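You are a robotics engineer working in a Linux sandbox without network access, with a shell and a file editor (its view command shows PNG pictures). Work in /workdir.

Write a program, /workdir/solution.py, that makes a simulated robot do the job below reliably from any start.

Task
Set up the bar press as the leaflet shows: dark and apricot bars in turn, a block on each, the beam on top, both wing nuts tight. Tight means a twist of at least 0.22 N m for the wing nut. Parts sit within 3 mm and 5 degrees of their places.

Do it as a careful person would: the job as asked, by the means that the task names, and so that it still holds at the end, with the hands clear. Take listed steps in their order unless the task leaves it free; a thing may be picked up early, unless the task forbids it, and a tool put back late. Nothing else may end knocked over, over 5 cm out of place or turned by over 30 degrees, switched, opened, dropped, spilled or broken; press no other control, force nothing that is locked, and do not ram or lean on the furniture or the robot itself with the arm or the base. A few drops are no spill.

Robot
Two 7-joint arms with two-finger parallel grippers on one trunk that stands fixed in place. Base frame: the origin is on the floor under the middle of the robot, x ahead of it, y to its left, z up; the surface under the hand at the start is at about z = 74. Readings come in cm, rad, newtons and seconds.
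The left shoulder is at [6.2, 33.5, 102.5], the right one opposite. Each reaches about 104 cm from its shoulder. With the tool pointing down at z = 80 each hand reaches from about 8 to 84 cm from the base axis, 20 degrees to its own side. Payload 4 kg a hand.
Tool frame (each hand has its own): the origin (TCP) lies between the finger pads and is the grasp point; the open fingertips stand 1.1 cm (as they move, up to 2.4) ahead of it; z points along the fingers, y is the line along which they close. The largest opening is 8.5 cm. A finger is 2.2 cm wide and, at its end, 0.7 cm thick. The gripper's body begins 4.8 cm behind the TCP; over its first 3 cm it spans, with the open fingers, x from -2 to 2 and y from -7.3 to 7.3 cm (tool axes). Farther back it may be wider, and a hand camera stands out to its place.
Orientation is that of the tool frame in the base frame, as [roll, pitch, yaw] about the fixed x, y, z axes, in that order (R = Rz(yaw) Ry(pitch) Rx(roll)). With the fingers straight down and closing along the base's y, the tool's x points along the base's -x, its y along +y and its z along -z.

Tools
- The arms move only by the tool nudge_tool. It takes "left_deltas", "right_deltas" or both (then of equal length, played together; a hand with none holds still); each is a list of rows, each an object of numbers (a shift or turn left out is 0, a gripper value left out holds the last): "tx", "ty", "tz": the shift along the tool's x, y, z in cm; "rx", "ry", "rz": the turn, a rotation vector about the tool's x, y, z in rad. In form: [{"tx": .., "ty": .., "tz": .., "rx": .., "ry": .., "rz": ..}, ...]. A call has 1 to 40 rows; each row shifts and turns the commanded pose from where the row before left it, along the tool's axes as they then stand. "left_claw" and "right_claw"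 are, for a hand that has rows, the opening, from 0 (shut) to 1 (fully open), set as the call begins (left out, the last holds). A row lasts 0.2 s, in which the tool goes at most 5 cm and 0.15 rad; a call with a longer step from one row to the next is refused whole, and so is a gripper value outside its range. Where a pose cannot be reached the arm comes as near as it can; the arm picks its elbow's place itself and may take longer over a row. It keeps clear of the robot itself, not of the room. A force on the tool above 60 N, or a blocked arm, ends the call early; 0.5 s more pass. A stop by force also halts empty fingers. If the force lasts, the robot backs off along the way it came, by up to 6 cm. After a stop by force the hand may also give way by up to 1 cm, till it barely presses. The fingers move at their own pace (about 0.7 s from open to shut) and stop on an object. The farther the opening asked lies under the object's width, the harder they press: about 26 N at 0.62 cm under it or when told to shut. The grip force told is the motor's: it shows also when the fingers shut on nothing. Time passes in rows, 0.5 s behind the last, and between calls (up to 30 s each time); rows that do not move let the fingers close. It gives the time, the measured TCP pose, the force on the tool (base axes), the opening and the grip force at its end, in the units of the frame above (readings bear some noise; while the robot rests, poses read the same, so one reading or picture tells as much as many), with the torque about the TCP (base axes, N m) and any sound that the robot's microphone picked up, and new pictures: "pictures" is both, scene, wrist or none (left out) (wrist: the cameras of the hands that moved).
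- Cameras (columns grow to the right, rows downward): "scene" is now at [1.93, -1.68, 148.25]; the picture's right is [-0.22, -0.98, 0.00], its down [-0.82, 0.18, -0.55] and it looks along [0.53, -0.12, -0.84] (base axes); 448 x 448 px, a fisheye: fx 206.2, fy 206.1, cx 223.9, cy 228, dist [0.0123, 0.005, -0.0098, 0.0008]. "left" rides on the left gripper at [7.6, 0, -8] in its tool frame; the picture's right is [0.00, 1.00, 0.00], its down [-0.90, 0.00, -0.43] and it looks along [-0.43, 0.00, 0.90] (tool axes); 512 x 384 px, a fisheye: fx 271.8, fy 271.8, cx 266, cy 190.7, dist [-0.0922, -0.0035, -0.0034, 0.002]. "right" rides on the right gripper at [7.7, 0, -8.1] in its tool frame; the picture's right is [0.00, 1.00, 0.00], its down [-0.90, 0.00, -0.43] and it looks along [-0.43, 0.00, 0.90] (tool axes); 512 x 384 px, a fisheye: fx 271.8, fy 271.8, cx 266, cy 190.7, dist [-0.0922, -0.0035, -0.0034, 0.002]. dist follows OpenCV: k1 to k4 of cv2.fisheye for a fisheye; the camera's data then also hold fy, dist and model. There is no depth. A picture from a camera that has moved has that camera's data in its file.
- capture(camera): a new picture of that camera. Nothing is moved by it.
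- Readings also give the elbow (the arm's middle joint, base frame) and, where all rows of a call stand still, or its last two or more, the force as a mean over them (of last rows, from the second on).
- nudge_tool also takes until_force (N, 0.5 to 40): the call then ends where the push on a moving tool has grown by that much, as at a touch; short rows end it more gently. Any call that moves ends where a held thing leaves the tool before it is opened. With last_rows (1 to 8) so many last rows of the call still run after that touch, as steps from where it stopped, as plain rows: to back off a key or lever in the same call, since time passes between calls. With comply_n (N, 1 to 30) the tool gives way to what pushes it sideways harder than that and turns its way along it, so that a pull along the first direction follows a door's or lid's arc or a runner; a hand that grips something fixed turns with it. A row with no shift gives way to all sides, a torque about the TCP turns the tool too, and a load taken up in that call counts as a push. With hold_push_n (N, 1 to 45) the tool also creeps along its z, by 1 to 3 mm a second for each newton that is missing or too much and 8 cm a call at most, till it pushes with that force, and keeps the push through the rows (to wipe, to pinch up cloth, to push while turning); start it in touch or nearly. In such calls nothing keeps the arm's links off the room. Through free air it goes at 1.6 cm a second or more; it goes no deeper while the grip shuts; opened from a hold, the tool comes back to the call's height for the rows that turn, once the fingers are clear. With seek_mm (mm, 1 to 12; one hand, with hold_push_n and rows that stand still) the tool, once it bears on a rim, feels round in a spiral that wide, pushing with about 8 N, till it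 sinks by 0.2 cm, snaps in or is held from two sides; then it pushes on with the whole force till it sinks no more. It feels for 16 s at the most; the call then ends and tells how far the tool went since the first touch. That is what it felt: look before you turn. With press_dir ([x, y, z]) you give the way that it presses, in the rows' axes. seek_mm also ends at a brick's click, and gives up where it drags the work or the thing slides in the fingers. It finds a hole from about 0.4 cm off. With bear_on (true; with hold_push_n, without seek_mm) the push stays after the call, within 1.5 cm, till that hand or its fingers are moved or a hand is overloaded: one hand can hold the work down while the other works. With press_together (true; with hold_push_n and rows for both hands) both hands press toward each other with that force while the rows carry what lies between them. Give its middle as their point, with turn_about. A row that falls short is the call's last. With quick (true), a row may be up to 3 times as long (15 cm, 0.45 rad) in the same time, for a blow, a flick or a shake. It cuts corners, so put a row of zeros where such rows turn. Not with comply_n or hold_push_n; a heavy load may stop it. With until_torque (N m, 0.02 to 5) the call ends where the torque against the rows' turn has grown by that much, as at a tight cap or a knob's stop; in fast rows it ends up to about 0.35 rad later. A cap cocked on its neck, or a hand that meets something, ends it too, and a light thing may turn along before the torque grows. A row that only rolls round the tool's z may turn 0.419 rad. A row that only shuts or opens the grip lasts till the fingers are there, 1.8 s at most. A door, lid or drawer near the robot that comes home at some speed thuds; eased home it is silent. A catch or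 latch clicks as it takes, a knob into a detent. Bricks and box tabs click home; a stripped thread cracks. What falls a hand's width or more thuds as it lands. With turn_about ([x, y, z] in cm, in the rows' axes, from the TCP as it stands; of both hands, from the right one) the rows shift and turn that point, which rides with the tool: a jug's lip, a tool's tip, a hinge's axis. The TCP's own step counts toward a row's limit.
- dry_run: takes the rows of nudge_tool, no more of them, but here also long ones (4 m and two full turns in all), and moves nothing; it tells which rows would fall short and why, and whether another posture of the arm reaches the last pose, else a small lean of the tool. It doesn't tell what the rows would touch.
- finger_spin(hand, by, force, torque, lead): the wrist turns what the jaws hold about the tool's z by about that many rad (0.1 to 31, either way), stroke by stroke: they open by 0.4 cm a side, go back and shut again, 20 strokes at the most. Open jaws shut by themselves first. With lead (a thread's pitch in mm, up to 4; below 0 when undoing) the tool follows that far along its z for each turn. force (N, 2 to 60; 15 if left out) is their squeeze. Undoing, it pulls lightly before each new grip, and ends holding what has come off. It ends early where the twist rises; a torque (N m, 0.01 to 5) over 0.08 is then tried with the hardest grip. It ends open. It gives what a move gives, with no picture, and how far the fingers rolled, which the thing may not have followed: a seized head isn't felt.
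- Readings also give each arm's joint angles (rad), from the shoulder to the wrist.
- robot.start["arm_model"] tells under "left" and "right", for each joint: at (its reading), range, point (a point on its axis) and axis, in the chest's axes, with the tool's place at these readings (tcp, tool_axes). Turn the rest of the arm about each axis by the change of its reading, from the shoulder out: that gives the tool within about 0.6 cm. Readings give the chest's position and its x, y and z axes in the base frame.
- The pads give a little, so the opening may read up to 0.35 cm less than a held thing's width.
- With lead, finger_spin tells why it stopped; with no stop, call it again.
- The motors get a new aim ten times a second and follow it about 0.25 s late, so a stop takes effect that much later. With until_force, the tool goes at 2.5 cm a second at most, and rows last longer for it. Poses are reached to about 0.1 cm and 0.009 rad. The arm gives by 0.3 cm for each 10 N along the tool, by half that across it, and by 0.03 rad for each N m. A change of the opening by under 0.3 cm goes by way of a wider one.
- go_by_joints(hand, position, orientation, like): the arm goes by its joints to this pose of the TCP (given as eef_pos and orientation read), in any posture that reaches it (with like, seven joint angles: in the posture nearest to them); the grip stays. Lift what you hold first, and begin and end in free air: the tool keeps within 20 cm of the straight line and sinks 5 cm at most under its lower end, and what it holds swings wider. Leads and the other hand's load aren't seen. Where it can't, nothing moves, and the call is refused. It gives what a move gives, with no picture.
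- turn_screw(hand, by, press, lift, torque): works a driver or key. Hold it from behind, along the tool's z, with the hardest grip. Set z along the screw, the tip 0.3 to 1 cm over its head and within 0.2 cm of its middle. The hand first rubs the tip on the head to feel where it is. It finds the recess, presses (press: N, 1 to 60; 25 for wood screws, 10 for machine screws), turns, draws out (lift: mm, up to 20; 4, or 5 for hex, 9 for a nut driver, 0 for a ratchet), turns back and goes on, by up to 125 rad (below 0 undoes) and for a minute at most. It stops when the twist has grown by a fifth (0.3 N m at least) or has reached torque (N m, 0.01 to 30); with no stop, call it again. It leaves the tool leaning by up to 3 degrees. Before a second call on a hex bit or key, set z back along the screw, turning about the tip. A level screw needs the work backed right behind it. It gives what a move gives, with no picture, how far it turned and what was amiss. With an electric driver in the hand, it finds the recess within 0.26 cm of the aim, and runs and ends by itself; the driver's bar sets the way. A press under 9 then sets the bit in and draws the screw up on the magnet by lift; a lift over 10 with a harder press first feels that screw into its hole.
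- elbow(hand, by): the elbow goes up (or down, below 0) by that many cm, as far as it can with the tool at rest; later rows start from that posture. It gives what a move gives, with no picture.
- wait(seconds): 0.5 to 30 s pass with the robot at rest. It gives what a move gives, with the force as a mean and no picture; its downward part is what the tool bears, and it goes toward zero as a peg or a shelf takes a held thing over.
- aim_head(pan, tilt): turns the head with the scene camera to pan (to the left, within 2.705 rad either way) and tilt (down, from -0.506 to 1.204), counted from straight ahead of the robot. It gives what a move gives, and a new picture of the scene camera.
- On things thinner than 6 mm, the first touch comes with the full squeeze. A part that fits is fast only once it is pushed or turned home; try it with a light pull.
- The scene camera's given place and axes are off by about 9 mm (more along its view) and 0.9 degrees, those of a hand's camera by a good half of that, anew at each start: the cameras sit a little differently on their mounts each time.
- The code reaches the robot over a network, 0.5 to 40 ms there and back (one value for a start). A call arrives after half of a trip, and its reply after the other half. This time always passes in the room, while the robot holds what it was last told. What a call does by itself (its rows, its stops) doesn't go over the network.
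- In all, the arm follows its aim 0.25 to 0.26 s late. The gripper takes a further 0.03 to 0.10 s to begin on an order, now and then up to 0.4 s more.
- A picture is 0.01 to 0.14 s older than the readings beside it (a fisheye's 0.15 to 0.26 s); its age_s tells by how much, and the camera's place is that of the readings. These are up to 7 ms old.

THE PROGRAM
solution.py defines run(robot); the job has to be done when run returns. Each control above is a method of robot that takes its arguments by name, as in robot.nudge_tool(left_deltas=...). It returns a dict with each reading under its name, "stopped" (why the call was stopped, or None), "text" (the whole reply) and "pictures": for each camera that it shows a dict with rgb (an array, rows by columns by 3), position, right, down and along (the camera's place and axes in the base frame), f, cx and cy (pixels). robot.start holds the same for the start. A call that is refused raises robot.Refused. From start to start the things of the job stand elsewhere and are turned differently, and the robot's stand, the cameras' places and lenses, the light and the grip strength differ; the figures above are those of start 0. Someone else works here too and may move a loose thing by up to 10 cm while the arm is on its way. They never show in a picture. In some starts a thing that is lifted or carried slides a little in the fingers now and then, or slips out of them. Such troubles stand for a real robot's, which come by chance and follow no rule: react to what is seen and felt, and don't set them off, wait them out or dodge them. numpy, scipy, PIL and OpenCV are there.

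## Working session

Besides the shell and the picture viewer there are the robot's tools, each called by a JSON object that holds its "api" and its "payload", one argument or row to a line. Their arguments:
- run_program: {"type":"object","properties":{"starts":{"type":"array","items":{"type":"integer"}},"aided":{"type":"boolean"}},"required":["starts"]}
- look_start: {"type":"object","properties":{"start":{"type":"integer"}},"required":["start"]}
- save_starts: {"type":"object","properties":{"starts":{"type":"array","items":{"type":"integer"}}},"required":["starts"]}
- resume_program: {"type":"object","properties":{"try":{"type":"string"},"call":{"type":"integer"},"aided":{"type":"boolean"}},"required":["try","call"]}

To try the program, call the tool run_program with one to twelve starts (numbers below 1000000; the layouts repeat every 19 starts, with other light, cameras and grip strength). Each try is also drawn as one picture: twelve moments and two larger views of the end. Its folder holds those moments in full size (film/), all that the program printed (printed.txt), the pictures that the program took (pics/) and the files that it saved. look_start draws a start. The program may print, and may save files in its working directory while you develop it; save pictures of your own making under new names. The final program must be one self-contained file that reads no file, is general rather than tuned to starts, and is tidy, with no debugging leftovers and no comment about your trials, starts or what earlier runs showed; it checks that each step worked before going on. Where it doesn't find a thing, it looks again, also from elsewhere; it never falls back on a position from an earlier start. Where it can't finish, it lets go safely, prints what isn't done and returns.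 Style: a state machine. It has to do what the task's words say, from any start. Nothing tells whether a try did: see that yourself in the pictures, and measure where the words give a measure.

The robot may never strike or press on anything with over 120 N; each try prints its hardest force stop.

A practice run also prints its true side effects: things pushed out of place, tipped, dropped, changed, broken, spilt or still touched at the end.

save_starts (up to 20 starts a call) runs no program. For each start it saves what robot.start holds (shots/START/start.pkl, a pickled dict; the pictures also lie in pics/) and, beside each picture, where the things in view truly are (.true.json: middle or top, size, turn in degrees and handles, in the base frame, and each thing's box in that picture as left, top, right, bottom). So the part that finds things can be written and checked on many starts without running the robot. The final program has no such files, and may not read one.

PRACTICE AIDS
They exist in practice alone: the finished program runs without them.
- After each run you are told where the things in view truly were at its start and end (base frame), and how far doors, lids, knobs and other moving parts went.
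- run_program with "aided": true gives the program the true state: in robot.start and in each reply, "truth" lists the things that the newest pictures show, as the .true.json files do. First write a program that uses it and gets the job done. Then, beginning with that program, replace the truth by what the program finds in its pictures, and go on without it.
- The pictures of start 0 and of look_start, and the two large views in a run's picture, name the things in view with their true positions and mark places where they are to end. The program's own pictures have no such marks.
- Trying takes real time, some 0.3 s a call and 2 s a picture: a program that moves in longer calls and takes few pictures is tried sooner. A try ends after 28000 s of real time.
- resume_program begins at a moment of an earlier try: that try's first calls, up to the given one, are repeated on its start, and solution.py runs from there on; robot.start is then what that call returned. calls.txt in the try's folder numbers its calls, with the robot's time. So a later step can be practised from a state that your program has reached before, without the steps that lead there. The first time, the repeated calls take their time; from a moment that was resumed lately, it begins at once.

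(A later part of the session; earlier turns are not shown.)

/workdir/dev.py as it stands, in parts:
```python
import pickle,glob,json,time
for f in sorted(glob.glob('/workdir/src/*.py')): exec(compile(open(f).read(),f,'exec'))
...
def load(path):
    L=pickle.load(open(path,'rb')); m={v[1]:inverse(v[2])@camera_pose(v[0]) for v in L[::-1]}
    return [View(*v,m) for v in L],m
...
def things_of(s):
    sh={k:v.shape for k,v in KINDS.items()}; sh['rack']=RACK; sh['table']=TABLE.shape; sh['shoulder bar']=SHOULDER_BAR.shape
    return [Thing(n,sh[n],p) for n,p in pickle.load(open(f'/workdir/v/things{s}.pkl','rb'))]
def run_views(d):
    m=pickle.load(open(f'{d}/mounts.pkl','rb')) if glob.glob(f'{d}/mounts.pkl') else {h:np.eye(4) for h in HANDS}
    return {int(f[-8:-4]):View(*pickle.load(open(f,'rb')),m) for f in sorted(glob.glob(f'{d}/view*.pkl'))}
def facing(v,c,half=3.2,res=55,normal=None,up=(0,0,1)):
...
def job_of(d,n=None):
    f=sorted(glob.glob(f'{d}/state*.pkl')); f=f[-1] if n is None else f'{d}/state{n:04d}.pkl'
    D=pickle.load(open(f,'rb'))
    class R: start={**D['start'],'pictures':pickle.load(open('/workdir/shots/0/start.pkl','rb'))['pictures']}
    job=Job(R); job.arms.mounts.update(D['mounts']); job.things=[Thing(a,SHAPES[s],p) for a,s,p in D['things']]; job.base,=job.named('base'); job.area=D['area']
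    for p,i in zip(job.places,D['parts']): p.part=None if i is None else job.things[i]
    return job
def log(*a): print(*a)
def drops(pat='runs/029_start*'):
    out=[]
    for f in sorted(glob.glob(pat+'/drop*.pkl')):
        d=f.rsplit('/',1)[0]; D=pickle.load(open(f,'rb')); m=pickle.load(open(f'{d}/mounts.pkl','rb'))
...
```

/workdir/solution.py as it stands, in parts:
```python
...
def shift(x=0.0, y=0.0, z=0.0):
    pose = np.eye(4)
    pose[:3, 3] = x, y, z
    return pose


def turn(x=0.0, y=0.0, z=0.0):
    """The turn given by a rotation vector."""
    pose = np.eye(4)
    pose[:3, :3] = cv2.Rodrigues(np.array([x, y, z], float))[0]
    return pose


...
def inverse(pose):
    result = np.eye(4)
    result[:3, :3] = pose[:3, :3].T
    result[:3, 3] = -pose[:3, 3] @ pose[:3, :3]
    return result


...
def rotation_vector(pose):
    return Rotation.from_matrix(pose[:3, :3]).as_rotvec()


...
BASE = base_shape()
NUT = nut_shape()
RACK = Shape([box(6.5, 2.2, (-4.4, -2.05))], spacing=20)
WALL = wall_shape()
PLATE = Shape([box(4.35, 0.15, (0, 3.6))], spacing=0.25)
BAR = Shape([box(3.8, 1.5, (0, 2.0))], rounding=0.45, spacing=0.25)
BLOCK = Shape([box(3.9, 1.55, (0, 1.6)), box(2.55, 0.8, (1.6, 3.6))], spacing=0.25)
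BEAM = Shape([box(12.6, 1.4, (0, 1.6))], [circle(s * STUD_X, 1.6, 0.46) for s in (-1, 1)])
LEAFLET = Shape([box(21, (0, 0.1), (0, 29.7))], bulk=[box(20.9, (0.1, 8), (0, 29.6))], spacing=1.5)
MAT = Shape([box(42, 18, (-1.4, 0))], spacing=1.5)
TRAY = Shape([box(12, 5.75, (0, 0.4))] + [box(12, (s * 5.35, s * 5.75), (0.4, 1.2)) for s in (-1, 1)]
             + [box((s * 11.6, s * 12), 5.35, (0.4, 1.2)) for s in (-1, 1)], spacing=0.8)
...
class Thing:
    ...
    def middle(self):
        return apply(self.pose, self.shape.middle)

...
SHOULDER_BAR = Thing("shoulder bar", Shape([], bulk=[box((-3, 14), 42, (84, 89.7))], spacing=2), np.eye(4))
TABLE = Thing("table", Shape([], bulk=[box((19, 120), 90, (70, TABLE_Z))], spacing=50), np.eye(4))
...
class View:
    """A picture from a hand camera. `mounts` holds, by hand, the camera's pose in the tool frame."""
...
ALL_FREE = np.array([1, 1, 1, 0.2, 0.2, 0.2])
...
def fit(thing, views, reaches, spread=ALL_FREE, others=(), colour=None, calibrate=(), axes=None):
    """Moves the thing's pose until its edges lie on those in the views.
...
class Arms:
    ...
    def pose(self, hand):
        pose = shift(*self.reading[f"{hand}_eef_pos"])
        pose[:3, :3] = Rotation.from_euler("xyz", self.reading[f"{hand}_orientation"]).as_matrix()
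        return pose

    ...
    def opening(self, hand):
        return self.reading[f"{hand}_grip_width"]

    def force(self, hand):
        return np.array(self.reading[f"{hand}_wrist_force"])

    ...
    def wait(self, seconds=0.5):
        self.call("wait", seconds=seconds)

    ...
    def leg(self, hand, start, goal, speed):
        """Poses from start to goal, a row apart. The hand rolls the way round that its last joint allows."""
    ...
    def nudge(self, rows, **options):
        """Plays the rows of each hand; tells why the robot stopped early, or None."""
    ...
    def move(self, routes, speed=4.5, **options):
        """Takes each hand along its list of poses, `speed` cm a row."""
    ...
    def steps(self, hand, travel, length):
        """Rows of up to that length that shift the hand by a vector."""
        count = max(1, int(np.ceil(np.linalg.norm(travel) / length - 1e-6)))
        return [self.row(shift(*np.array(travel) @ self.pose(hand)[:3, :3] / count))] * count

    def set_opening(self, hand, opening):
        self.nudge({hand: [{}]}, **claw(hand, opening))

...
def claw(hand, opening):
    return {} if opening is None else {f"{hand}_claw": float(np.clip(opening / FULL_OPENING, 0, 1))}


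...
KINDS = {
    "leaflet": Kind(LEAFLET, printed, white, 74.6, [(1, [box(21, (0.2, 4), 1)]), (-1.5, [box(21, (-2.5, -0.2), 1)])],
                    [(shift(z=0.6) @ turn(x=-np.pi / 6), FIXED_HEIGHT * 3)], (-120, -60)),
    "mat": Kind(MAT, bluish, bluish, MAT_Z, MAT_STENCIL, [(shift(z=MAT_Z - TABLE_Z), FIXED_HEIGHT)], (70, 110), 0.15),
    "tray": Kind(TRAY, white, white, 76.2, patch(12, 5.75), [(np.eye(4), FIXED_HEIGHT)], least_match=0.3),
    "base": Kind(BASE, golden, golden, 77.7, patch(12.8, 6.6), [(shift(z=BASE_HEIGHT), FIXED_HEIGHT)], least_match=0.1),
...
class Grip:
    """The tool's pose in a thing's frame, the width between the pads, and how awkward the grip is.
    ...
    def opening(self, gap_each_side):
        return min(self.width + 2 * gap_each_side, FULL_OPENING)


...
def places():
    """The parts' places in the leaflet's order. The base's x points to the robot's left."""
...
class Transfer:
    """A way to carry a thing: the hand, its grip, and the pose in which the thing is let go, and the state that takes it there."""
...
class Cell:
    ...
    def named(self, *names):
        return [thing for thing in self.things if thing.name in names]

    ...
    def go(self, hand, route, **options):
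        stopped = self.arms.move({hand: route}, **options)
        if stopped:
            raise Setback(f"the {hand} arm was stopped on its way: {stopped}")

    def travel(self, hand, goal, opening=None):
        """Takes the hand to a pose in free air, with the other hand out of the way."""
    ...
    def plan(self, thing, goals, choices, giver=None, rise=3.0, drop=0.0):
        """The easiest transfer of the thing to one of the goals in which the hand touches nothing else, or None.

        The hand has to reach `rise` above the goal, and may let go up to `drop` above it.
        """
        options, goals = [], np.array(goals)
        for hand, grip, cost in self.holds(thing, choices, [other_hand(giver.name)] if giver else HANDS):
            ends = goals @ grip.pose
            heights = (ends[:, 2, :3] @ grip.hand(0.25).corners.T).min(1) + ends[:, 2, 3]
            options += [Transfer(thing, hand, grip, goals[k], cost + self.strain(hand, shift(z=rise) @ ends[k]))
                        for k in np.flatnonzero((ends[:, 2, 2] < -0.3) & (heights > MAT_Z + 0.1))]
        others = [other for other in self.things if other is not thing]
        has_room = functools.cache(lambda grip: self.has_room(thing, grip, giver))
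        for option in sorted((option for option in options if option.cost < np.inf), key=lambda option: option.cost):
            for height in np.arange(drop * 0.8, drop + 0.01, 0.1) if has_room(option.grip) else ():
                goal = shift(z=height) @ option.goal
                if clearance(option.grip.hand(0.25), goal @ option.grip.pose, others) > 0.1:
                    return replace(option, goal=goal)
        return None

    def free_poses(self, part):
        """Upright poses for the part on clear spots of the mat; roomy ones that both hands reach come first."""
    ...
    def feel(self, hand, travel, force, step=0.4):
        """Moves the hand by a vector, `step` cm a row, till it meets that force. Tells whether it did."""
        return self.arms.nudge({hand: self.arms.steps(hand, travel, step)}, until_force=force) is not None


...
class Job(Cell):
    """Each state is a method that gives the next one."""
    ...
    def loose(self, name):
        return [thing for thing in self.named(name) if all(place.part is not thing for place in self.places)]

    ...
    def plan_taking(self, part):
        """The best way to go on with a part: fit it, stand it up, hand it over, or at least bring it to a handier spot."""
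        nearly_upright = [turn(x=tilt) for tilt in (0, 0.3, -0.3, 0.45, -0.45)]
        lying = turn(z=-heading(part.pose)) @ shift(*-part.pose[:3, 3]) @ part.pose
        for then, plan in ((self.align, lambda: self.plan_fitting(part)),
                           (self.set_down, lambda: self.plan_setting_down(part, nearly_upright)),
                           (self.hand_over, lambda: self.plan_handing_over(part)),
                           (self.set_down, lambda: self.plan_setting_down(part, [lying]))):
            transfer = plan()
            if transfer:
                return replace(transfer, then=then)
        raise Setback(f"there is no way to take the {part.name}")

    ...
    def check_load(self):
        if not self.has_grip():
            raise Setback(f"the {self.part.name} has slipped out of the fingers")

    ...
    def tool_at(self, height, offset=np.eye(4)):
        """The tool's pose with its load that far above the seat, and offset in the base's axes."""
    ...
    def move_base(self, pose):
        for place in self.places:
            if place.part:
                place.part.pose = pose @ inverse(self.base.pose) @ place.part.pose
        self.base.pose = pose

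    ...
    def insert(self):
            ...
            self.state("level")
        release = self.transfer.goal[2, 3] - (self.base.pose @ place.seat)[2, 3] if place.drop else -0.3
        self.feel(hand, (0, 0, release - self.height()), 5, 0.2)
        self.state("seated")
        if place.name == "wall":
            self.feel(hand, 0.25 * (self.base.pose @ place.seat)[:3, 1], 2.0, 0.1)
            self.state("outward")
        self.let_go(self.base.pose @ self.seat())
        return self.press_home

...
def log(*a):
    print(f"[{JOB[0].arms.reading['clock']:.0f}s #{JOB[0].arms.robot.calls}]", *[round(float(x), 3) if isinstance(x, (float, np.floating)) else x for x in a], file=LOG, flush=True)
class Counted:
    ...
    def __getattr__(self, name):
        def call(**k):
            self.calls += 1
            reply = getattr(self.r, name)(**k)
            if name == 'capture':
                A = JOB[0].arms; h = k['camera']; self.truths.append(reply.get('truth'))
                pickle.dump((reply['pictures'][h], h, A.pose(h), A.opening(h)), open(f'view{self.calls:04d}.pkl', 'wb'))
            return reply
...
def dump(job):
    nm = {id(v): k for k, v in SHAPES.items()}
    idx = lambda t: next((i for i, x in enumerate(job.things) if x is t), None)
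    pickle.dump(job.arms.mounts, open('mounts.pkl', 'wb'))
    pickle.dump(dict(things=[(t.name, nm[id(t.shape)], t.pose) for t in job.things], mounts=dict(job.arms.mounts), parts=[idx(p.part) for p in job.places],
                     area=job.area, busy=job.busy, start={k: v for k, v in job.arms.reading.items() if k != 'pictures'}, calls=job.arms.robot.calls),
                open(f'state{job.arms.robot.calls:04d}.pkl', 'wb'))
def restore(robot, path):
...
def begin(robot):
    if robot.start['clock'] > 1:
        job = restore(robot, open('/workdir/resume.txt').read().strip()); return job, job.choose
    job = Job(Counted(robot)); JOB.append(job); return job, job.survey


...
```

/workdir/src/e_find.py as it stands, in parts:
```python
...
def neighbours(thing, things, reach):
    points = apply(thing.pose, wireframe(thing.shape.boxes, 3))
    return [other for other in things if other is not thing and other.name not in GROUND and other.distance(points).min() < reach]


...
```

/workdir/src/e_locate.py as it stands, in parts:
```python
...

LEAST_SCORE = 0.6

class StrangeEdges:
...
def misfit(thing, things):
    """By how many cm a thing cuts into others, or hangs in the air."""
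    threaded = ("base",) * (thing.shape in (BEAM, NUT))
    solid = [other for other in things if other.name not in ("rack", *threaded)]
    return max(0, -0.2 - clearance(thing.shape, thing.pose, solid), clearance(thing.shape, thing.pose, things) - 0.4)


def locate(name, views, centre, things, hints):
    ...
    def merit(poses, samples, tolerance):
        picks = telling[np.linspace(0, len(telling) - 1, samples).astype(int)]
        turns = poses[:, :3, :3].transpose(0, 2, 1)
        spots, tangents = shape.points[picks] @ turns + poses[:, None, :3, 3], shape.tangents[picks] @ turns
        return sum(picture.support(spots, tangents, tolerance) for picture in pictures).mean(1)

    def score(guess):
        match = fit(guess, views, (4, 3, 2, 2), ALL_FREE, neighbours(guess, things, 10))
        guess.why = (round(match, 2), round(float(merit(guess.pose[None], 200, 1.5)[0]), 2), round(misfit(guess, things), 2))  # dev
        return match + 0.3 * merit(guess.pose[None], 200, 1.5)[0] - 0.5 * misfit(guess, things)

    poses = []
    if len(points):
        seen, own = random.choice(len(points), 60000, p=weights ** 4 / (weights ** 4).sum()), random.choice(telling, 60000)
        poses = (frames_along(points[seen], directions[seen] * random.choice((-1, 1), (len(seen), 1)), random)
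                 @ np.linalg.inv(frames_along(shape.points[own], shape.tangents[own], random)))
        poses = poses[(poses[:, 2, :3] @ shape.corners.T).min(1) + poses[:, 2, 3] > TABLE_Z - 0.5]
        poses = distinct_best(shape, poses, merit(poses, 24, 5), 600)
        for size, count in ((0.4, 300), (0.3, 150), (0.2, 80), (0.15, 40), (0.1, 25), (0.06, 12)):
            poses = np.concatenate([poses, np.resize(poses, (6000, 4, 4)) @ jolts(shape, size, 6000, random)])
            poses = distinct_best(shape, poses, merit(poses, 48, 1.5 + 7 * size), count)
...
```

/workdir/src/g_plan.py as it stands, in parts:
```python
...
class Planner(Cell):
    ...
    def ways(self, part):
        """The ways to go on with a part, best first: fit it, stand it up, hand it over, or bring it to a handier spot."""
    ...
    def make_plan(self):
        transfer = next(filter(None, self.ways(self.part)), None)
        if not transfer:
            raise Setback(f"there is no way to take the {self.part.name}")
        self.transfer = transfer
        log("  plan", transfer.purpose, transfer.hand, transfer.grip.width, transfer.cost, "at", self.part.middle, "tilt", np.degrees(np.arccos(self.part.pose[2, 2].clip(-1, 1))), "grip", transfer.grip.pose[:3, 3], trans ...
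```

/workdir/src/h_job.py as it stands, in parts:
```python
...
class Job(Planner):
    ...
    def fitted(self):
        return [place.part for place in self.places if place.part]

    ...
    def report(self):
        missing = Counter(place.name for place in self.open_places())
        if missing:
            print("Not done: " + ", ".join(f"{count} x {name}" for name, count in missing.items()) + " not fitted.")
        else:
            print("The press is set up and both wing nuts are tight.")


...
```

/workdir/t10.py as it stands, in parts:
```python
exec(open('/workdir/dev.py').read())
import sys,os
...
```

```bash
cd /workdir; cat > build.sh <<'P'
#!/bin/bash
# usage: build.sh dev | final   -> solution.py
cd /workdir
python - "$@" <<'Q'
import sys,glob,re
final=sys.argv[1]=='final'
parts=[open(f).read().strip('\n') for f in sorted(glob.glob('src/*.py'))+([] if final else ['devrun.py'])]
text='\n\n\n'.join(parts)+'\n'
if final:
    text='\n'.join(l for l in text.split('\n') if not re.match(r'\s*log(_state)?\(',l) and not l.endswith('# dev'))
open('solution.py','w').write(text)
Q
python -c "import ast;ast.parse(open('solution.py').read())" && wc -l solution.py
P
cat > devrun.py <<'P'
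import pickle, os, time, traceback, json, random
np.set_printoptions(precision=2, suppress=True, linewidth=200)
LOG = open('log.txt', 'w')
JOB = []
def log(*a):
    print(f"[{JOB[0].arms.reading['clock']:.0f}s #{JOB[0].arms.robot.calls}]", *[round(float(x), 3) if isinstance(x, (float, np.floating)) else x for x in a], file=LOG, flush=True)
def log_state(tag):
    self = JOB[0]; hand = self.transfer.hand
    seat, axes = self.tool_at(0), self.base.pose[:3, :3]
    step = self.arms.pose(hand) @ inverse(seat)
    held = self.held(hand).pose; want = seat @ self.loads[hand].pose
    log("  " + tag, (held[:3, 3] - want[:3, 3]) @ axes * 10, (rotation_vector(step) @ axes * 1000).round(), self.arms.force(hand) @ axes, bool(self.arms.reading["stopped"]), self.arms.opening(hand))
class Counted:
    def __init__(self, robot): self.r, self.calls, self.start, self.Refused = robot, 0, robot.start, robot.Refused
    def __getattr__(self, name):
        def call(**k):
            self.calls += 1
            reply = getattr(self.r, name)(**k)
            if name == 'capture':
                A = JOB[0].arms; h = k['camera']
                pickle.dump((reply['pictures'][h], h, A.pose(h), A.opening(h), reply.get('truth')), open(f'view{self.calls:04d}.pkl', 'wb'))
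            elif reply.get('sound') or 'thud' in reply.get('text', '') or 'crack' in reply.get('text', ''):
                log('SOUND', reply.get('sound'))
            return reply
        return call
SHAPES = dict(BASE=BASE, WALL=WALL, PLATE=PLATE, BAR=BAR, BLOCK=BLOCK, BEAM=BEAM, NUT=NUT, MAT=MAT, TRAY=TRAY, LEAFLET=LEAFLET, RACK=RACK, TABLE=TABLE.shape, SB=SHOULDER_BAR.shape)
def dump(job):
    nm = {id(v): k for k, v in SHAPES.items()}
    idx = lambda t: next((i for i, x in enumerate(job.things) if x is t), None)
    pickle.dump(job.arms.mounts, open('mounts.pkl', 'wb'))
    pickle.dump(dict(things=[(t.name, nm[id(t.shape)], t.pose) for t in job.things], mounts=dict(job.arms.mounts), parts=[idx(p.part) for p in job.places],
                     part=job.part and (idx(job.part), job.part.name, nm[id(job.part.shape)], job.part.pose), place=job.place and job.places.index(job.place),
                     loads={h: t.pose for h, t in job.loads.items()}, transfer=job.transfer and (job.transfer.hand, job.transfer.grip.pose, job.transfer.grip.width, job.transfer.goal, job.transfer.purpose),
                     state=job.now, events=dict(job.events), area=job.area, busy=job.busy, start={k: v for k, v in job.arms.reading.items() if k != 'pictures'}, calls=job.arms.robot.calls),
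                open(f'state{job.arms.robot.calls:04d}.pkl', 'wb'))
def restore(robot, path):
    d = pickle.load(open(path, 'rb'))
    c = Counted(robot); c.start = {**d['start'], **robot.start, 'pictures': pickle.load(open('/workdir/shots/0/start.pkl', 'rb'))['pictures']}; c.calls = d['calls']
    job = DevJob(c); JOB.append(job)
    job.things = [Thing(n, SHAPES[s], p) for n, s, p in d['things']]
    job.arms.mounts.update(d['mounts']); job.area = d['area']; job.busy = d['busy']; job.base, = job.named('base'); job.events = d['events']
    for p, i in zip(job.places, d['parts']): p.part = None if i is None else job.things[i]
    if d['place'] is not None: job.place = job.places[d['place']]
    if d['part']: i, n, s, p = d['part']; job.part = Thing(n, SHAPES[s], p) if i is None else job.things[i]
    job.loads = {h: replace(job.part, pose=p) for h, p in d['loads'].items()}
    if d['transfer']: h, g, w, goal, purpose = d['transfer']; job.transfer = Transfer(job.part, h, Grip(g, w, 0), goal, 0, purpose)
    return job, getattr(job, d['state'])
START = os.getcwd().split('start')[-1]
SCEN = json.load(open('/workdir/scen.json')).get(START, '')
class DevJob(Job):
    """SCEN: 'index[event]' list of the places to do; events: l/m/a/h/f drops, s slide, b base off"""
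    def __init__(self, robot):
        super().__init__(robot)
        items = [(int(''.join(c for c in i if c.isdigit())), ''.join(c for c in i if c.isalpha())) for i in SCEN.split()]
        self.todo = [k for k, _ in items] or list(range(18)); self.events = {k: e for k, e in items if e}; self.rnd = random.Random(int(START))
    def open_places(self): return [self.places[k] for k in self.todo if self.places[k].part is None]
    def align(self):
        k = self.places.index(self.place); e = self.events.get(k, ''); self.events[k] = e[1:]; e = e[:1]
        if not e: return super().align()
        A, hand, rnd = self.arms, self.transfer.hand, self.rnd; wide = claw(hand, self.transfer.grip.width + 0.5)
        goal = self.tool_at(self.place.entry + self.place.dip + 0.7, self.place.slant); log('INJECT', e)
        if e == 's':
            self.loads[hand].pose = shift(rnd.uniform(-.4, .4), 0, rnd.uniform(-.3, .3)) @ turn(y=rnd.uniform(-.08, .08)) @ self.loads[hand].pose; return super().align()
        if e == 'b':
            self.move_base(shift(rnd.uniform(-4, 4), rnd.uniform(-4, 4)) @ self.base.pose @ turn(z=0.1)); self.make_plan(); return super().align()
        if e == 'l':
            A.move({hand: [shift(rnd.uniform(-1, 1), rnd.uniform(-1, 1), rnd.uniform(1, 3)) @ A.pose(hand)]}, speed=1.0)
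            A.nudge({hand: A.steps(hand, (0, -1, 2), 0.8)}, **wide)
        elif e == 'm':
            route = self.route(hand, shift(z=2) @ goal); self.go(hand, route[:1])
            P = A.leg(hand, A.pose(hand), route[-1], 4.5); k = int(len(P) * rnd.uniform(0.2, 0.6))
            self.go(hand, [P[k]]); A.move({hand: [P[min(k + 3, len(P) - 1)]]}, **wide)
        elif e == 'f':
            spot = self.free_poses(self.part)[rnd.randrange(30)]; t = shift(*spot[:2, 3], 86) @ turn(x=0.5) @ shift(*-A.pose(hand)[:3, 3]) @ A.pose(hand)
            self.travel(hand, t); A.set_opening(hand, self.transfer.grip.width + 2)
        else:
            off = shift(rnd.uniform(-1, 1), rnd.uniform(-1, 1), 2) if e == 'h' else shift(z=0.5)
            self.travel(hand, off @ goal); A.set_opening(hand, self.transfer.grip.width + 0.5)
        A.wait(); self.feel(hand, (0, 0, 2), 8); A.set_opening(hand, 0); self.check_load(); return super().align()
def run(robot):
    if robot.start['clock'] > 1:
        job, state = restore(robot, open('/workdir/resume.txt').read().strip())
    else:
        job = DevJob(Counted(robot)); JOB.append(job); state = job.survey
    while state:
        job.now = state.__name__
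        if job.now in ('choose', 'search', 'examine', 'hand_over', 'set_down'): dump(job)
        if job.now not in ('choose', 'inspect', 'pick', 'align', 'insert', 'press_home'): log('>', job.now)
        try:
            state = job.step(state)
        except Exception:
            log(traceback.format_exc()); print(traceback.format_exc()[-300:]); break
    log("END", len(job.fitted())); job.report()
P
python - <<'P'
p='/workdir/dev.py'; s=open(p).read()
s=s.replace("View(*pickle.load(open(f,'rb')),m)","View(*pickle.load(open(f,'rb'))[:4],m)")
s=s.replace("    for p,i in zip(job.places,D['parts']): p.part=None if i is None else job.things[i]\n    return job","""    for p,i in zip(job.places,D['parts']): p.part=None if i is None else job.things[i]
    if D.get('place') is not None: job.place=job.places[D['place']]
    if D.get('part'): i,n,s,p=D['part']; job.part=Thing(n,SHAPES[s],p) if i is None else job.things[i]
    job.loads={h:replace(job.part,pose=p) for h,p in D.get('loads',{}).items()}
    if D.get('transfer'): h,g,w,goal,purpose=D['transfer']; job.transfer=Transfer(job.part,h,Grip(g,w,0),goal,0,purpose)
    return job""")
s=s.replace("import pickle,glob,json,time","import pickle,glob,json,time,traceback")
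open(p,'w').write(s)
P
cat > t6.py <<'P'
exec(open('/workdir/dev.py').read())
import sys
def log(*a): pass
def job_for(s):
    class R: start=pickle.load(open(f'shots/{s}/start.pkl','rb'))
    job=Job(R); job.things=things_of(s); job.base,=job.named('base'); return job
deg=lambda c:round(np.degrees(np.arccos(np.clip(c,-1,1))))
if __name__=='__main__':
  for s in map(int,sys.argv[1:]):
    job=job_for(s); out=[]; t0=time.time()
    for place in job.places:
        job.place=place; parts=job.loose(place.name)
        plans=[p for p in map(job.plan_fitting,parts) if p]
        if plans:
            p=min(plans,key=lambda p:p.cost); part=p.thing
            if p.cost>0.8: out.append(f'{place.name[0]}:{p.hand[0]}{p.cost:.1f}')
        elif parts:
            job.part=part=parts[0]; t1=time.time(); p=next(filter(None,job.ways(part)),None)
            out.append(f'[{place.name} {part.middle[:2].round()} {deg(part.pose[2,2])} {time.time()-t1:.0f}s -> '+(f'{p.purpose} {p.hand} w{p.grip.width} {p.goal[:2,3].round()} tilt{deg(abs(p.goal[2,2]))} leans {deg(-(part.pose@p.grip.pose)[2,2])},{deg(-(p.goal@p.grip.pose)[2,2])} c{p.cost:.1f}]' if p else 'NONE]'))
        else: out.append('missing'); part=Thing(place.name,KINDS[place.name].shape,np.eye(4)); job.things.append(part)
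        part.pose=job.base.pose@place.seat; place.part=part
    print(s,round(time.time()-t0),' '.join(out),flush=True)
P
sleep 400; cat v/t10a.txt v/t10b.txt | cut -c1-200 | grep -v "^ *[0-9]*s" | awk '/locate/{split($0,a,"\\), \\("); print a[1]; next} {print}' | paste -sd' ' | sed 's/ \([0-9]*:[0-9]*[a-z]\)/\n\1/g' | tail -n +7
```

```text
15:4a plate   locate plate 4 [(7, 1.37, 0.78, 1.97, 0.0, [46.8, -7.7, 79.6]
15:5h plate   locate plate 4 [(5, 1.61, 0.82, 2.62, 0.0, [47.8, 2.0, 81.5]   locate plate 0 [(6, 0.79, 0.29, 1.66, 0.0, [41.0, 14.0, 79.9]
15:6a plate   locate plate 3 [(9, 1.38, 0.78, 2.01, 0.0, [46.8, -11.3, 79.6]
15:11h block   locate block 5 [(9, 1.56, 0.85, 2.35, 0.0, [46.2, 2.6, 81.2]   locate block 1 [(0, 0.38, 0.52, 0.26, 0.44, [49.2, -15.9, 76.0]
15:15a beam   locate beam 1 [(0, 1.34, 0.71, 2.13, 0.0, [46.8, -4.0, 84.5]
17:7h dark bar   locate dark bar 3 [(7, 1.07, 0.85, 0.81, 0.04, [46.3, 7.5, 78.8]   locate dark bar 1 [(6, 0.68, 0.4, 0.92, 0.0, [46.7, -3.5, 81.1]
17:10h apricot bar   locate apricot bar 2 [(4, 0.98, 0.61, 1.44, 0.12, [46.6, -3.3, 78.8]
17:12h block   locate block 5 [(14, 1.37, 0.75, 2.09, 0.0, [47.0, 3.2, 82.8]   locate block 1 [(12, 0.9, 0.55, 1.16, 0.0, [46.7, -4.4, 79.2]
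17:16h nut   locate nut 17 [(16, 1.07, 0.61, 1.55, 0.0, [43.0, -20.6, 76.2]
17:15h beam   locate beam 2 [(7, 1.95, 0.98, 3.25, 0.0, [34.9, -1.6, 76.1]
18:11a block   locate block 4 [(11, 1.34, 0.78, 1.89, 0.0, [57.2, 1.4, 82.3]
18:14h block   locate block 4 [(14, 1.26, 0.72, 1.81, 0.0, [56.7, -9.2, 82.2]   locate block 1 [(11, 0.71, 0.58, 0.89, 0.27, [57.7, -5.3, 78.7]
18:13h block   locate block 5 [(14, 1.31, 0.81, 1.66, 0.0, [56.4, -1.8, 81.5]
18:15h beam   locate beam 1 [(1, 1.52, 0.78, 2.49, 0.0, [56.8, -4.0, 85.1]   locate beam 0 [(1, 0.69, 0.4, 0.97, 0.0, [76.3, -0.7, 78.6]
18:16a nut   locate nut 16 [(23, 1.19, 0.67, 1.78, 0.03, [56.8, -14.8, 86.8]
2:0l wall   locate wall 0 [(0, 1.79, 0.79, 3.32, 0.0, [67.1, 36.9, 79.2]   locate wall 0 [(8, 0.99, 0.42, 1.91, 0.0, [78.6, 24.0, 77.2]
2:1m wall   locate wall 1 [(4, 1.77, 0.85, 3.06, 0.0, [61.5, 28.9, 79.3]
2:17l nut   locate nut 1 [(6, 1.32, 0.7, 2.05, 0.0, [43.0, -15.2, 76.3]   locate nut 1 [(0, 1.28, 0.81, 1.59, 0.0, [48.8, -29.2, 76.4]
2:15m beam   locate beam 2 [(1, 1.65, 0.88, 2.56, 0.0, [50.7, 12.0, 78.6]
5:1a wall   locate wall 2 [(1, 1.36, 0.76, 1.98, 0.0, [44.3, 3.1, 79.5]   locate wall 0 [(8, 0.88, 0.46, 1.4, 0.0, [61.5, 13.2, 81.3]
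5:15l beam   locate beam 1 [(2, 1.85, 0.89, 3.17, 0.0, [24.9, 6.2, 76.2]
5:16m nut   locate nut 16 [(16, 1.39, 0.78, 2.03, 0.0, [37.1, -8.6, 78.9]   locate nut 0 [(3, 0.54, 0.31, 1.03, 0.15, [37.0, -19.1, 79.5]
6:0h wall   locate wall 2 [(11, 1.83, 0.92, 3.04, 0.0, [36.3, 3.4, 76.8]
6:1h wall   locate wall 2 [(7, 1.35, 0.77, 1.91, 0.0, [50.6, 2.0, 79.6]   locate wall 0 [(2, 0.72, 0.31, 1.37, 0.0, [69.5, 17.2, 77.7]
```

```bash
cd /workdir; ls src; pgrep -af t10.py; grep -h slots v/t10b.txt; python - <<'P'
p='/workdir/src/e_locate.py'; s=open(p).read()
a=s.index("    def score(guess):"); b=s.index("    poses = []\n")
s=s[:a]+'''    def score(guess):
        match = fit(guess, views, (4, 3, 2, 2), ALL_FREE, neighbours(guess, things, 10)) - misfit(guess, things)
        strangeness = merit(guess.pose[None], 200, 1.5)[0]
        guess.why = (round(match, 2), round(float(strangeness), 2))  # dev
        return match + 0.3 * strangeness - (match < 0.47)

'''+s[b:]
s=s.replace("LEAST_SCORE = 0.6","LEAST_SCORE = 0.8")
open(p,'w').write(s)
P
export OMP_NUM_THREADS=1; (timeout 500 python t6.py 0 3 4 6 7 8 9 10 > v/t6a.txt 2>&1 &); timeout 500 python t6.py 11 12 14 16 17 18 2 5 13 15; cat v/t6a.txt
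```

```text
a_geometry.py
b_view.py
c_fit.py
d_arms.py
e_find.py
e_locate.py
f_grips.py
g_cell.py
g_plan.py
h_job.py
  slots [27.3, -2.3]
  slots [21.2, -2.2]
  slots [31.8, -3.3]
  slots [3.9, -4.6]
  slots [29.0, -3.1]
11 5 d:l1.7
12 13 [dark bar [ 50. -43.] 0 7s -> set down right w3.0 [45. -8.] tilt0 leans 0,0 c1.5] [nut [ 58. -44.] 93 2s -> set down right w4.1 [33. -8.] tilt0 leans 21,72 c4.8]
14 18 [apricot bar [ 54. -53.] 0 11s -> set down right w7.6 [41. 27.] tilt0 leans 0,0 c0.5] [block [ 43. -57.] 112 2s -> set down right w5.1 [ 38. -21.] tilt17 leans 52,43 c4.1]
16 5 
17 5 
18 5 
2 5 p:l0.8
5 5 
13 5 
15 5 b:r0.9
0 7 [block [ 56. -51.] 90 2s -> set down right w5.1 [ 41. -25.] tilt0 leans 50,40 c2.8]
3 5 [apricot bar [ 69. -28.] 90 2s -> set down left w7.6 [ 41. -21.] tilt17 leans 50,23 c4.6]
4 9 [apricot bar [ 65. -48.] 0 5s -> set down right w7.6 [ 52. -10.] tilt0 leans 0,0 c0.5]
6 5 
7 7 p:l0.9 [nut [ 58. -32.] 0 2s -> set down right w4.24 [46. -9.] tilt0 leans 25,25 c1.8]
8 9 [apricot bar [ 53. -40.] 90 5s -> set down right w7.6 [28.  0.] tilt0 leans 60,30 c4.4] b:r2.2
9 9 [block [76. -8.] 112 5s -> hand over right w7.8 [42.  0.] tilt51 leans 8,69 c6.2]
10 7 missing [dark bar [ 64. -16.] 90 1s -> set down left w7.6 [36. -3.] tilt0 leans 50,40 c5.0] [nut [ 38. -39.] 97 2s -> set down right w4.1 [30.  5.] tilt17 leans 25,56 c4.2]
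```

```bash
cd /workdir; cat > scen.json <<'P'
{"25": "0f 1 2f", "24": "15h 16a 17f", "21": "0s 1b 2s"}
P
./build.sh dev; python -m pyflakes solution.py 2>&1 | head
```

```text
2060 solution.py
python3.13: No module named pyflakes
```

{"api": "run_program", "payload": {
  "starts": [25,24,21],
  "aided": true
}}

```text
start 25: the program ran to its end; ended at 1037 s after 456 calls; force stops 0; side effects: none; picture: runs/030_start25/film.png
truly, at the start (base frame, cm): press base middle [46.1, 2.6, 80.7], turned -91.0 degrees; side wall middle [51.1, 27.5, 78.1], turned -91.0 degrees; side wall middle [55.9, 27.5, 78.1], turned -91.0 degrees; cross plate middle [30.6, 25.3, 77.6], turned -91.0 degrees; cross plate middle [34.0, 25.3, 77.6], turned -91.0 degrees; cross plate middle [37.4, 25.2, 77.6], turned -91.0 degrees; cross plate middle [40.8, 25.2, 77.6], turned -91.0 degrees; cross plate middle [44.2, 25.1, 77.6], turned -91.0 degrees; dark bar middle [30.3, -31.3, 76.4], turned 105.0 degrees; press block middle [49.0, -45.0, 75.8], turned 54.0 degrees; apricot bar middle [58.2, -6.0, 76.4], turned 79.0 degrees; press block middle [31.5, -42.6, 75.8], turned -89.0 degrees; dark bar middle [54.2, -26.0, 76.8], turned 143.0 degrees; press block middle [41.2, -25.7, 77.2], turned 43.0 degrees; apricot bar middle [64.1, -31.9, 75.0], turned 64.0 degrees; press block middle [38.1, -16.4, 77.2], turned 127.0 degrees
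truly, at the end (base frame, cm): press base middle [46.3, 2.6, 80.7], turned -90.0 degrees; side wall middle [41.8, 2.7, 79.0], turned 90.0 degrees; side wall middle [54.1, 27.5, 77.5], turned -91.0 degrees; cross plate middle [30.6, 25.3, 77.6], turned -91.0 degrees; cross plate middle [34.0, 25.3, 77.6], turned -91.0 degrees; cross plate middle [37.4, 25.2, 77.6], turned -91.0 degrees; cross plate middle [40.8, 25.2, 77.6], turned -91.0 degrees; cross plate middle [44.2, 25.1, 77.6], turned -91.0 degrees; dark bar middle [30.3, -31.3, 76.4], turned 105.0 degrees; press block middle [49.0, -45.0, 75.8], turned 54.0 degrees; apricot bar middle [58.2, -6.0, 76.4], turned 79.0 degrees; press block middle [31.5, -42.6, 75.8], turned -89.0 degrees; dark bar middle [54.2, -26.0, 76.8], turned 143.0 degrees; press block middle [41.2, -25.7, 77.2], turned 43.0 degrees; apricot bar middle [64.1, -31.9, 75.0], turned 64.0 degrees; press block middle [38.1, -16.4, 77.2], turned 127.0 degrees
Setback in align: list index out of range.
Setback in pick: the wall has slipped out of the fingers.
Setback in search: there is no way to take the wall.
Setback in search: there is no way to take the wall.
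Setback in inspect: there is no way to take the wall.
Setback in search: there is no way to take the wall.
Setback in search: there is no way to take the wall.
Setback in search: there is no way to take the wall.
Setback in inspect: there is no way to take the wall.
Setback in search: there is no way to take the wall.
Setback in search: there is no way to take the wall.
Setback in search: there is no way to take the wall.
Setback in inspect: there is no way to take the wall.
Setback in search: there is no way to take the wall.
Setback in search: there is no way to take the wall.
Setback in search: there is no way to take the wall.
Not done: 1 x wall, 1 x plate not fitted.

start 24: the program ran to its end; ended at 760 s after 344 calls; force stops 0; side effects: none; picture: runs/030_start24/film.png
truly, at the start (base frame, cm): press base middle [39.8, 3.3, 80.7], turned -91.0 degrees; side wall middle [47.8, 26.2, 78.1], turned -92.0 degrees; side wall middle [52.6, 26.1, 78.1], turned -92.0 degrees; cross plate middle [27.3, 24.3, 77.6], turned -92.0 degrees; cross plate middle [30.7, 24.2, 77.6], turned -92.0 degrees; cross plate middle [34.1, 24.1, 77.6], turned -92.0 degrees; cross plate middle [37.5, 24.0, 77.6], turned -92.0 degrees; cross plate middle [40.9, 23.9, 77.6], turned -92.0 degrees; dark bar middle [58.6, -11.8, 75.0], turned -5.0 degrees; press block middle [36.0, -17.0, 77.2], turned -92.0 degrees; apricot bar middle [48.4, -25.5, 76.8], turned 38.0 degrees; press block middle [35.5, -22.0, 77.2], turned 81.0 degrees; dark bar middle [45.8, -42.3, 75.6], turned -92.0 degrees; press block middle [31.5, -43.1, 76.6], turned -141.0 degrees; apricot bar middle [49.2, -17.7, 76.8], turned -95.0 degrees; press block middle [29.7, -32.3,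 77.2], turned 85.0 degrees
truly, at the end (base frame, cm): press base middle [39.8, 3.2, 80.7], turned -92.0 degrees; side wall middle [47.8, 26.2, 78.1], turned -92.0 degrees; side wall middle [52.6, 26.1, 78.1], turned -92.0 degrees; cross plate middle [27.3, 24.3, 77.6], turned -92.0 degrees; cross plate middle [30.7, 24.2, 77.6], turned -92.0 degrees; cross plate middle [34.1, 24.1, 77.6], turned -92.0 degrees; cross plate middle [37.5, 24.0, 77.6], turned -92.0 degrees; cross plate middle [40.9, 23.9, 77.6], turned -92.0 degrees; dark bar middle [58.6, -11.8, 75.0], turned -5.0 degrees; press block middle [36.0, -17.0, 77.2], turned -92.0 degrees; apricot bar middle [48.4, -25.5, 76.8], turned 38.0 degrees; press block middle [35.5, -22.0, 77.2], turned 81.0 degrees; dark bar middle [45.8, -42.3, 75.6], turned -92.0 degrees; press block middle [31.5, -43.1, 76.6], turned -141.0 degrees; apricot bar middle [49.2, -17.7, 76.8], turned -95.0 degrees; press block middle [29.7, -32.3, 77.2], turned 85.0 degrees
Setback in align: the beam has slipped out of the fingers.
Setback in align: the nut has slipped out of the fingers.
Setback in align: the nut has slipped out of the fingers.
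The press is set up and both wing nuts are tight.

start 21: the program ran to its end; ended at 1087 s after 473 calls; force stops 0; side effects: press wall0 on the floor; picture: runs/030_start21/film.png
truly, at the start (base frame, cm): press base middle [56.8, 11.0, 80.7], turned -90.0 degrees; side wall middle [61.4, 36.0, 78.1], turned -90.0 degrees; side wall middle [66.2, 36.0, 78.1], turned -90.0 degrees; cross plate middle [41.0, 33.5, 77.6], turned -90.0 degrees; cross plate middle [44.4, 33.5, 77.6], turned -90.0 degrees; cross plate middle [47.8, 33.5, 77.6], turned -90.0 degrees; cross plate middle [51.2, 33.5, 77.6], turned -90.0 degrees; cross plate middle [54.6, 33.5, 77.6], turned -90.0 degrees; dark bar middle [75.1, -16.5, 75.0], turned -82.0 degrees; press block middle [50.8, -7.5, 77.2], turned -90.0 degrees; apricot bar middle [63.3, -19.3, 76.8], turned -90.0 degrees; press block middle [40.7, -4.3, 77.2], turned 70.0 degrees; dark bar middle [73.0, 8.2, 75.0], turned 10.0 degrees; press block middle [35.4, -16.5, 77.2], turned 171.0 degrees; apricot bar middle [51.5, -33.2, 75.9], turned -161.0 degrees; press block middle [40.3, -27.4, 77.2], turned -54.0 degrees
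truly, at the end (base frame, cm): press base middle [56.8, 11.0, 80.7], turned -90.0 degrees; side wall middle [6.8, 40.1, 0.5], turned 66.0 degrees; side wall middle [52.3, 11.1, 79.0], turned 90.0 degrees; cross plate middle [41.0, 33.3, 77.6], turned -90.0 degrees; cross plate middle [44.4, 33.5, 77.6], turned -90.0 degrees; cross plate middle [47.8, 33.5, 77.6], turned -90.0 degrees; cross plate middle [51.2, 33.5, 77.6], turned -90.0 degrees; cross plate middle [54.6, 33.5, 77.6], turned -90.0 degrees; dark bar middle [75.1, -16.5, 75.0], turned -82.0 degrees; press block middle [50.8, -7.5, 77.2], turned -90.0 degrees; apricot bar middle [63.3, -19.3, 76.8], turned -90.0 degrees; press block middle [40.7, -4.3, 77.2], turned 70.0 degrees; dark bar middle [73.0, 8.2, 75.0], turned 10.0 degrees; press block middle [35.4, -16.5, 77.2], turned 171.0 degrees; apricot bar middle [51.5, -33.2, 75.9], turned -161.0 degrees; press block middle [40.3, -27.4, 77.2], turned -54.0 degrees
Setback in press_home: the wall is not seated.
Setback in insert: the base is not where it was.
Setback in align: the left arm did not get where it should.
Setback in align: the left arm did not get where it should.
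Setback in align: the left arm did not get where it should.
Setback in resight: the left arm was stopped in row 15 (left hand): the held thing left the tool; the commanded pose is now the measured one.
Setback in search: no wall is to be seen.
Setback in search: no wall is to be seen.
Setback in search: no wall is to be seen.
Setback in search: no wall is to be seen.
Setback in search: no wall is to be seen.
Setback in search: no wall is to be seen.
Setback in search: no wall is to be seen.
Setback in search: no wall is to be seen.
Setback in search: this takes too many tries.
Not done: 1 x wall, 1 x plate not fitted.
```

```bash
cd /workdir; grep -v "^\[[0-9]*s #[0-9]*\] \(plate\|beam\|apricot bar\|block\|dark bar\|nut\) \[" runs/030_start25/log.txt | cut -c1-230 | head -70
```

```text
[0s #0] > survey
[31s #19] > calibrate
[77s #39] calibrated 0.957 [46.13  2.6  77.75] 1.557
[77s #39] > take_stock
[77s #39] wall [[51.1, 27.5, 78.1], [55.9, 27.5, 78.1]]
[114s #45] inspect wall left [0.62 0.65] moved by [ 0.01 -0.01  0.  ]
[114s #45]   slots [-0.7, 8.1]
[114s #45]   plan fit left 1.0 0.0 at [51.08 27.49 78.1 ] tilt 0.0 grip [-0.    0.    5.02] [ 0.  0. -1.]
[125s #49]   hover 0.694 [0.   0.03 0.  ] True
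[128s #51]   at grip [-0.01  0.    0.03] [-0.9 -0.3 -0.3] 
[129s #52]   closed [-0.02 -0.01  0.01] [-0.5  0.5  0.5] 1.02 40.9
[131s #53] INJECT f
[131s #53] SETBACK align Traceback (most recent call last):
  File "solution.py", line 1431, in step
    return state()
  File "solution.py", line 2041, in align
    spot = self.free_poses(self.part)[rnd.randrange(30)]; t = shift(*spot[:2, 3], 86) @ turn(x=0.5) @ shift(*-A.pose(hand)[:3, 3]) @ A.pose(hand)
           ~~~~~~~~~~~~~~~~~~~~~~~~~~^^^^^^^^^^^^^^^^^^^
IndexError: list index out of range

[131s #53] > recover
[134s #55] > resight
[156s #65] resight [np.float64(0.9077809798270894), np.float64(0.9034582132564841)] [array([-0., -0.,  0.]), array([-0., -0., -0.])]
[156s #65] > examine
[171s #67] elbow [ 2.54 -0.96  1.66  2.04  0.67  0.49  2.08]
[182s #74] elbow [ 0.99  0.16  0.82  1.83 -0.7   1.13 -1.59]
[187s #78] examined 3 0.745 [ 0.08 -0.    0.32] [-0.   -0.01  0.  ]
[187s #78]   slots [16.4, -0.5]
[187s #78]   plan fit left 1.0 0.006 at [41.89 -2.3  93.7 ] tilt 45.53 grip [ 0.1  -0.    5.33] [-0.01  0.   -1.  ]
[194s #79] elbow [ 3.06 -0.78  1.88  1.68  0.76  1.22  0.25]
[201s #84]   load 0.605 [-0.01  0.39  0.  ] [-0.   -0.    1.61]
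[201s #84]   base 0.953 [ 0.09  0.13 -0.  ] -1.276
[210s #92]   settled (0, 0) [-3.06 -0.55 16.52] [-0. 45.  2.] [ 0.2 -0.2 -1.3] False 1.02
[211s #93]   entered [-2.41 -0.08  8.41] [-1. 44.  0.] [ 1.11 -0.38 -0.5 ] False 1.02
[213s #94]   slid [ 0.39 -0.12  8.52] [ 5. 46.  0.] [-0.11  0.4   0.1 ] True 1.02
[215s #95]   level [ 0.46 -0.49  6.66] [ 4. 24.  1.] [-0.23  2.4  -0.  ] True 1.02
[216s #96]   seated [ 0.51 -1.06  3.06] [ 1. 25.  5.] [-0.57  4.79  1.5 ] True 1.02
[223s #101]   pressed -0.05
[227s #103] elbow [ 2.71 -1.13  1.54  1.09  1.19  1.79  0.88]
[233s #107] elbow [ 2.64 -0.42  2.33  1.7   0.33  1.16  1.19]
[235s #110] inspect wall left [0.65 0.68] moved by [ 0.05 -0.01  0.  ]
[235s #110]   slots [-0.6, 7.1]
[235s #110]   plan fit left 1.0 0.0 at [55.93 27.44 78.1 ] tilt 0.0 grip [-0.    0.    5.02] [ 0.  0. -1.]
[242s #111] elbow [ 2.8  -0.68  2.45  1.55  0.46  1.08 -2.02]
[248s #115]   hover 0.832 [ 0.02 -0.05  0.  ] True
[251s #117]   at grip [ 0.08 -0.01  0.01] [0.4 0.  0.7] 
[252s #118]   closed [ 0.08 -0.01  0.01] [-0.1  0.  -0.1] 0.99 41.0
[254s #119] SETBACK pick the wall has slipped out of the fingers
[254s #119] > recover
[255s #120] lost at [55.96 27.45 81.52]
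[258s #122] > search
[260s #123] elbow [ 2.34 -0.67  2.2   1.69  0.26  0.92 -2.03]
[266s #127] elbow [ 2.7  -0.82  2.44  1.22  0.25  1.41 -1.07]
[272s #131] elbow [ 2.56 -0.47  2.25  1.91  0.56  0.78 -0.48]
[276s #135] elbow [ 2.74 -0.28  2.6   2.12  0.33  0.43 -0.26]
[282s #139] elbow [ 3.01 -0.85  2.34  1.22  0.72  1.56  0.45]
[286s #143] elbow [ 2.86 -0.71  2.11  1.69  0.99  1.29  1.06]
[289s #146]   locate wall 0 [(10, 1.94, 0.89, 3.5, [54.1, 27.5, 77.5]), (7, 1.94, 0.89, 3.5, [54.1, 27.5, 77.5]), (2, 1.94, 0.89, 3.49, [54.1, 27.5, 77.5])]
[289s #146]   slots [0.0, 0.0]
[289s #146] SETBACK search there is no way to take the wall
[289s #146] > recover
[320s #149] > search
[327s #150] elbow [ 2.5  -0.52  2.54  1.74 -0.06  0.89 -1.74]
[332s #154] elbow [ 2.66 -0.79  2.41  1.3   0.26  1.37 -1.08]
[338s #158] elbow [ 2.5  -0.44  2.2   1.96  0.55  0.77 -0.48]
[342s #162] elbow [ 2.74 -0.24  2.62  2.18  0.29  0.4  -0.22]
[347s #166] elbow [ 3.   -0.81  2.35  1.3   0.7   1.52  0.43]
[352s #170] elbow [ 2.84 -0.68  2.07  1.75  0.99  1.28  1.01]
[354s #173]   locate wall 0 [(9, 1.91, 0.89, 3.39, [54.1, 27.5, 77.5]), (5, 1.91, 0.89, 3.39, [54.1, 27.5, 77.5]), (7, 1.5, 0.55, 3.16, [54.1, 27.4, 77.5])]
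[354s #173]   slots [0.0, 0.0]
```

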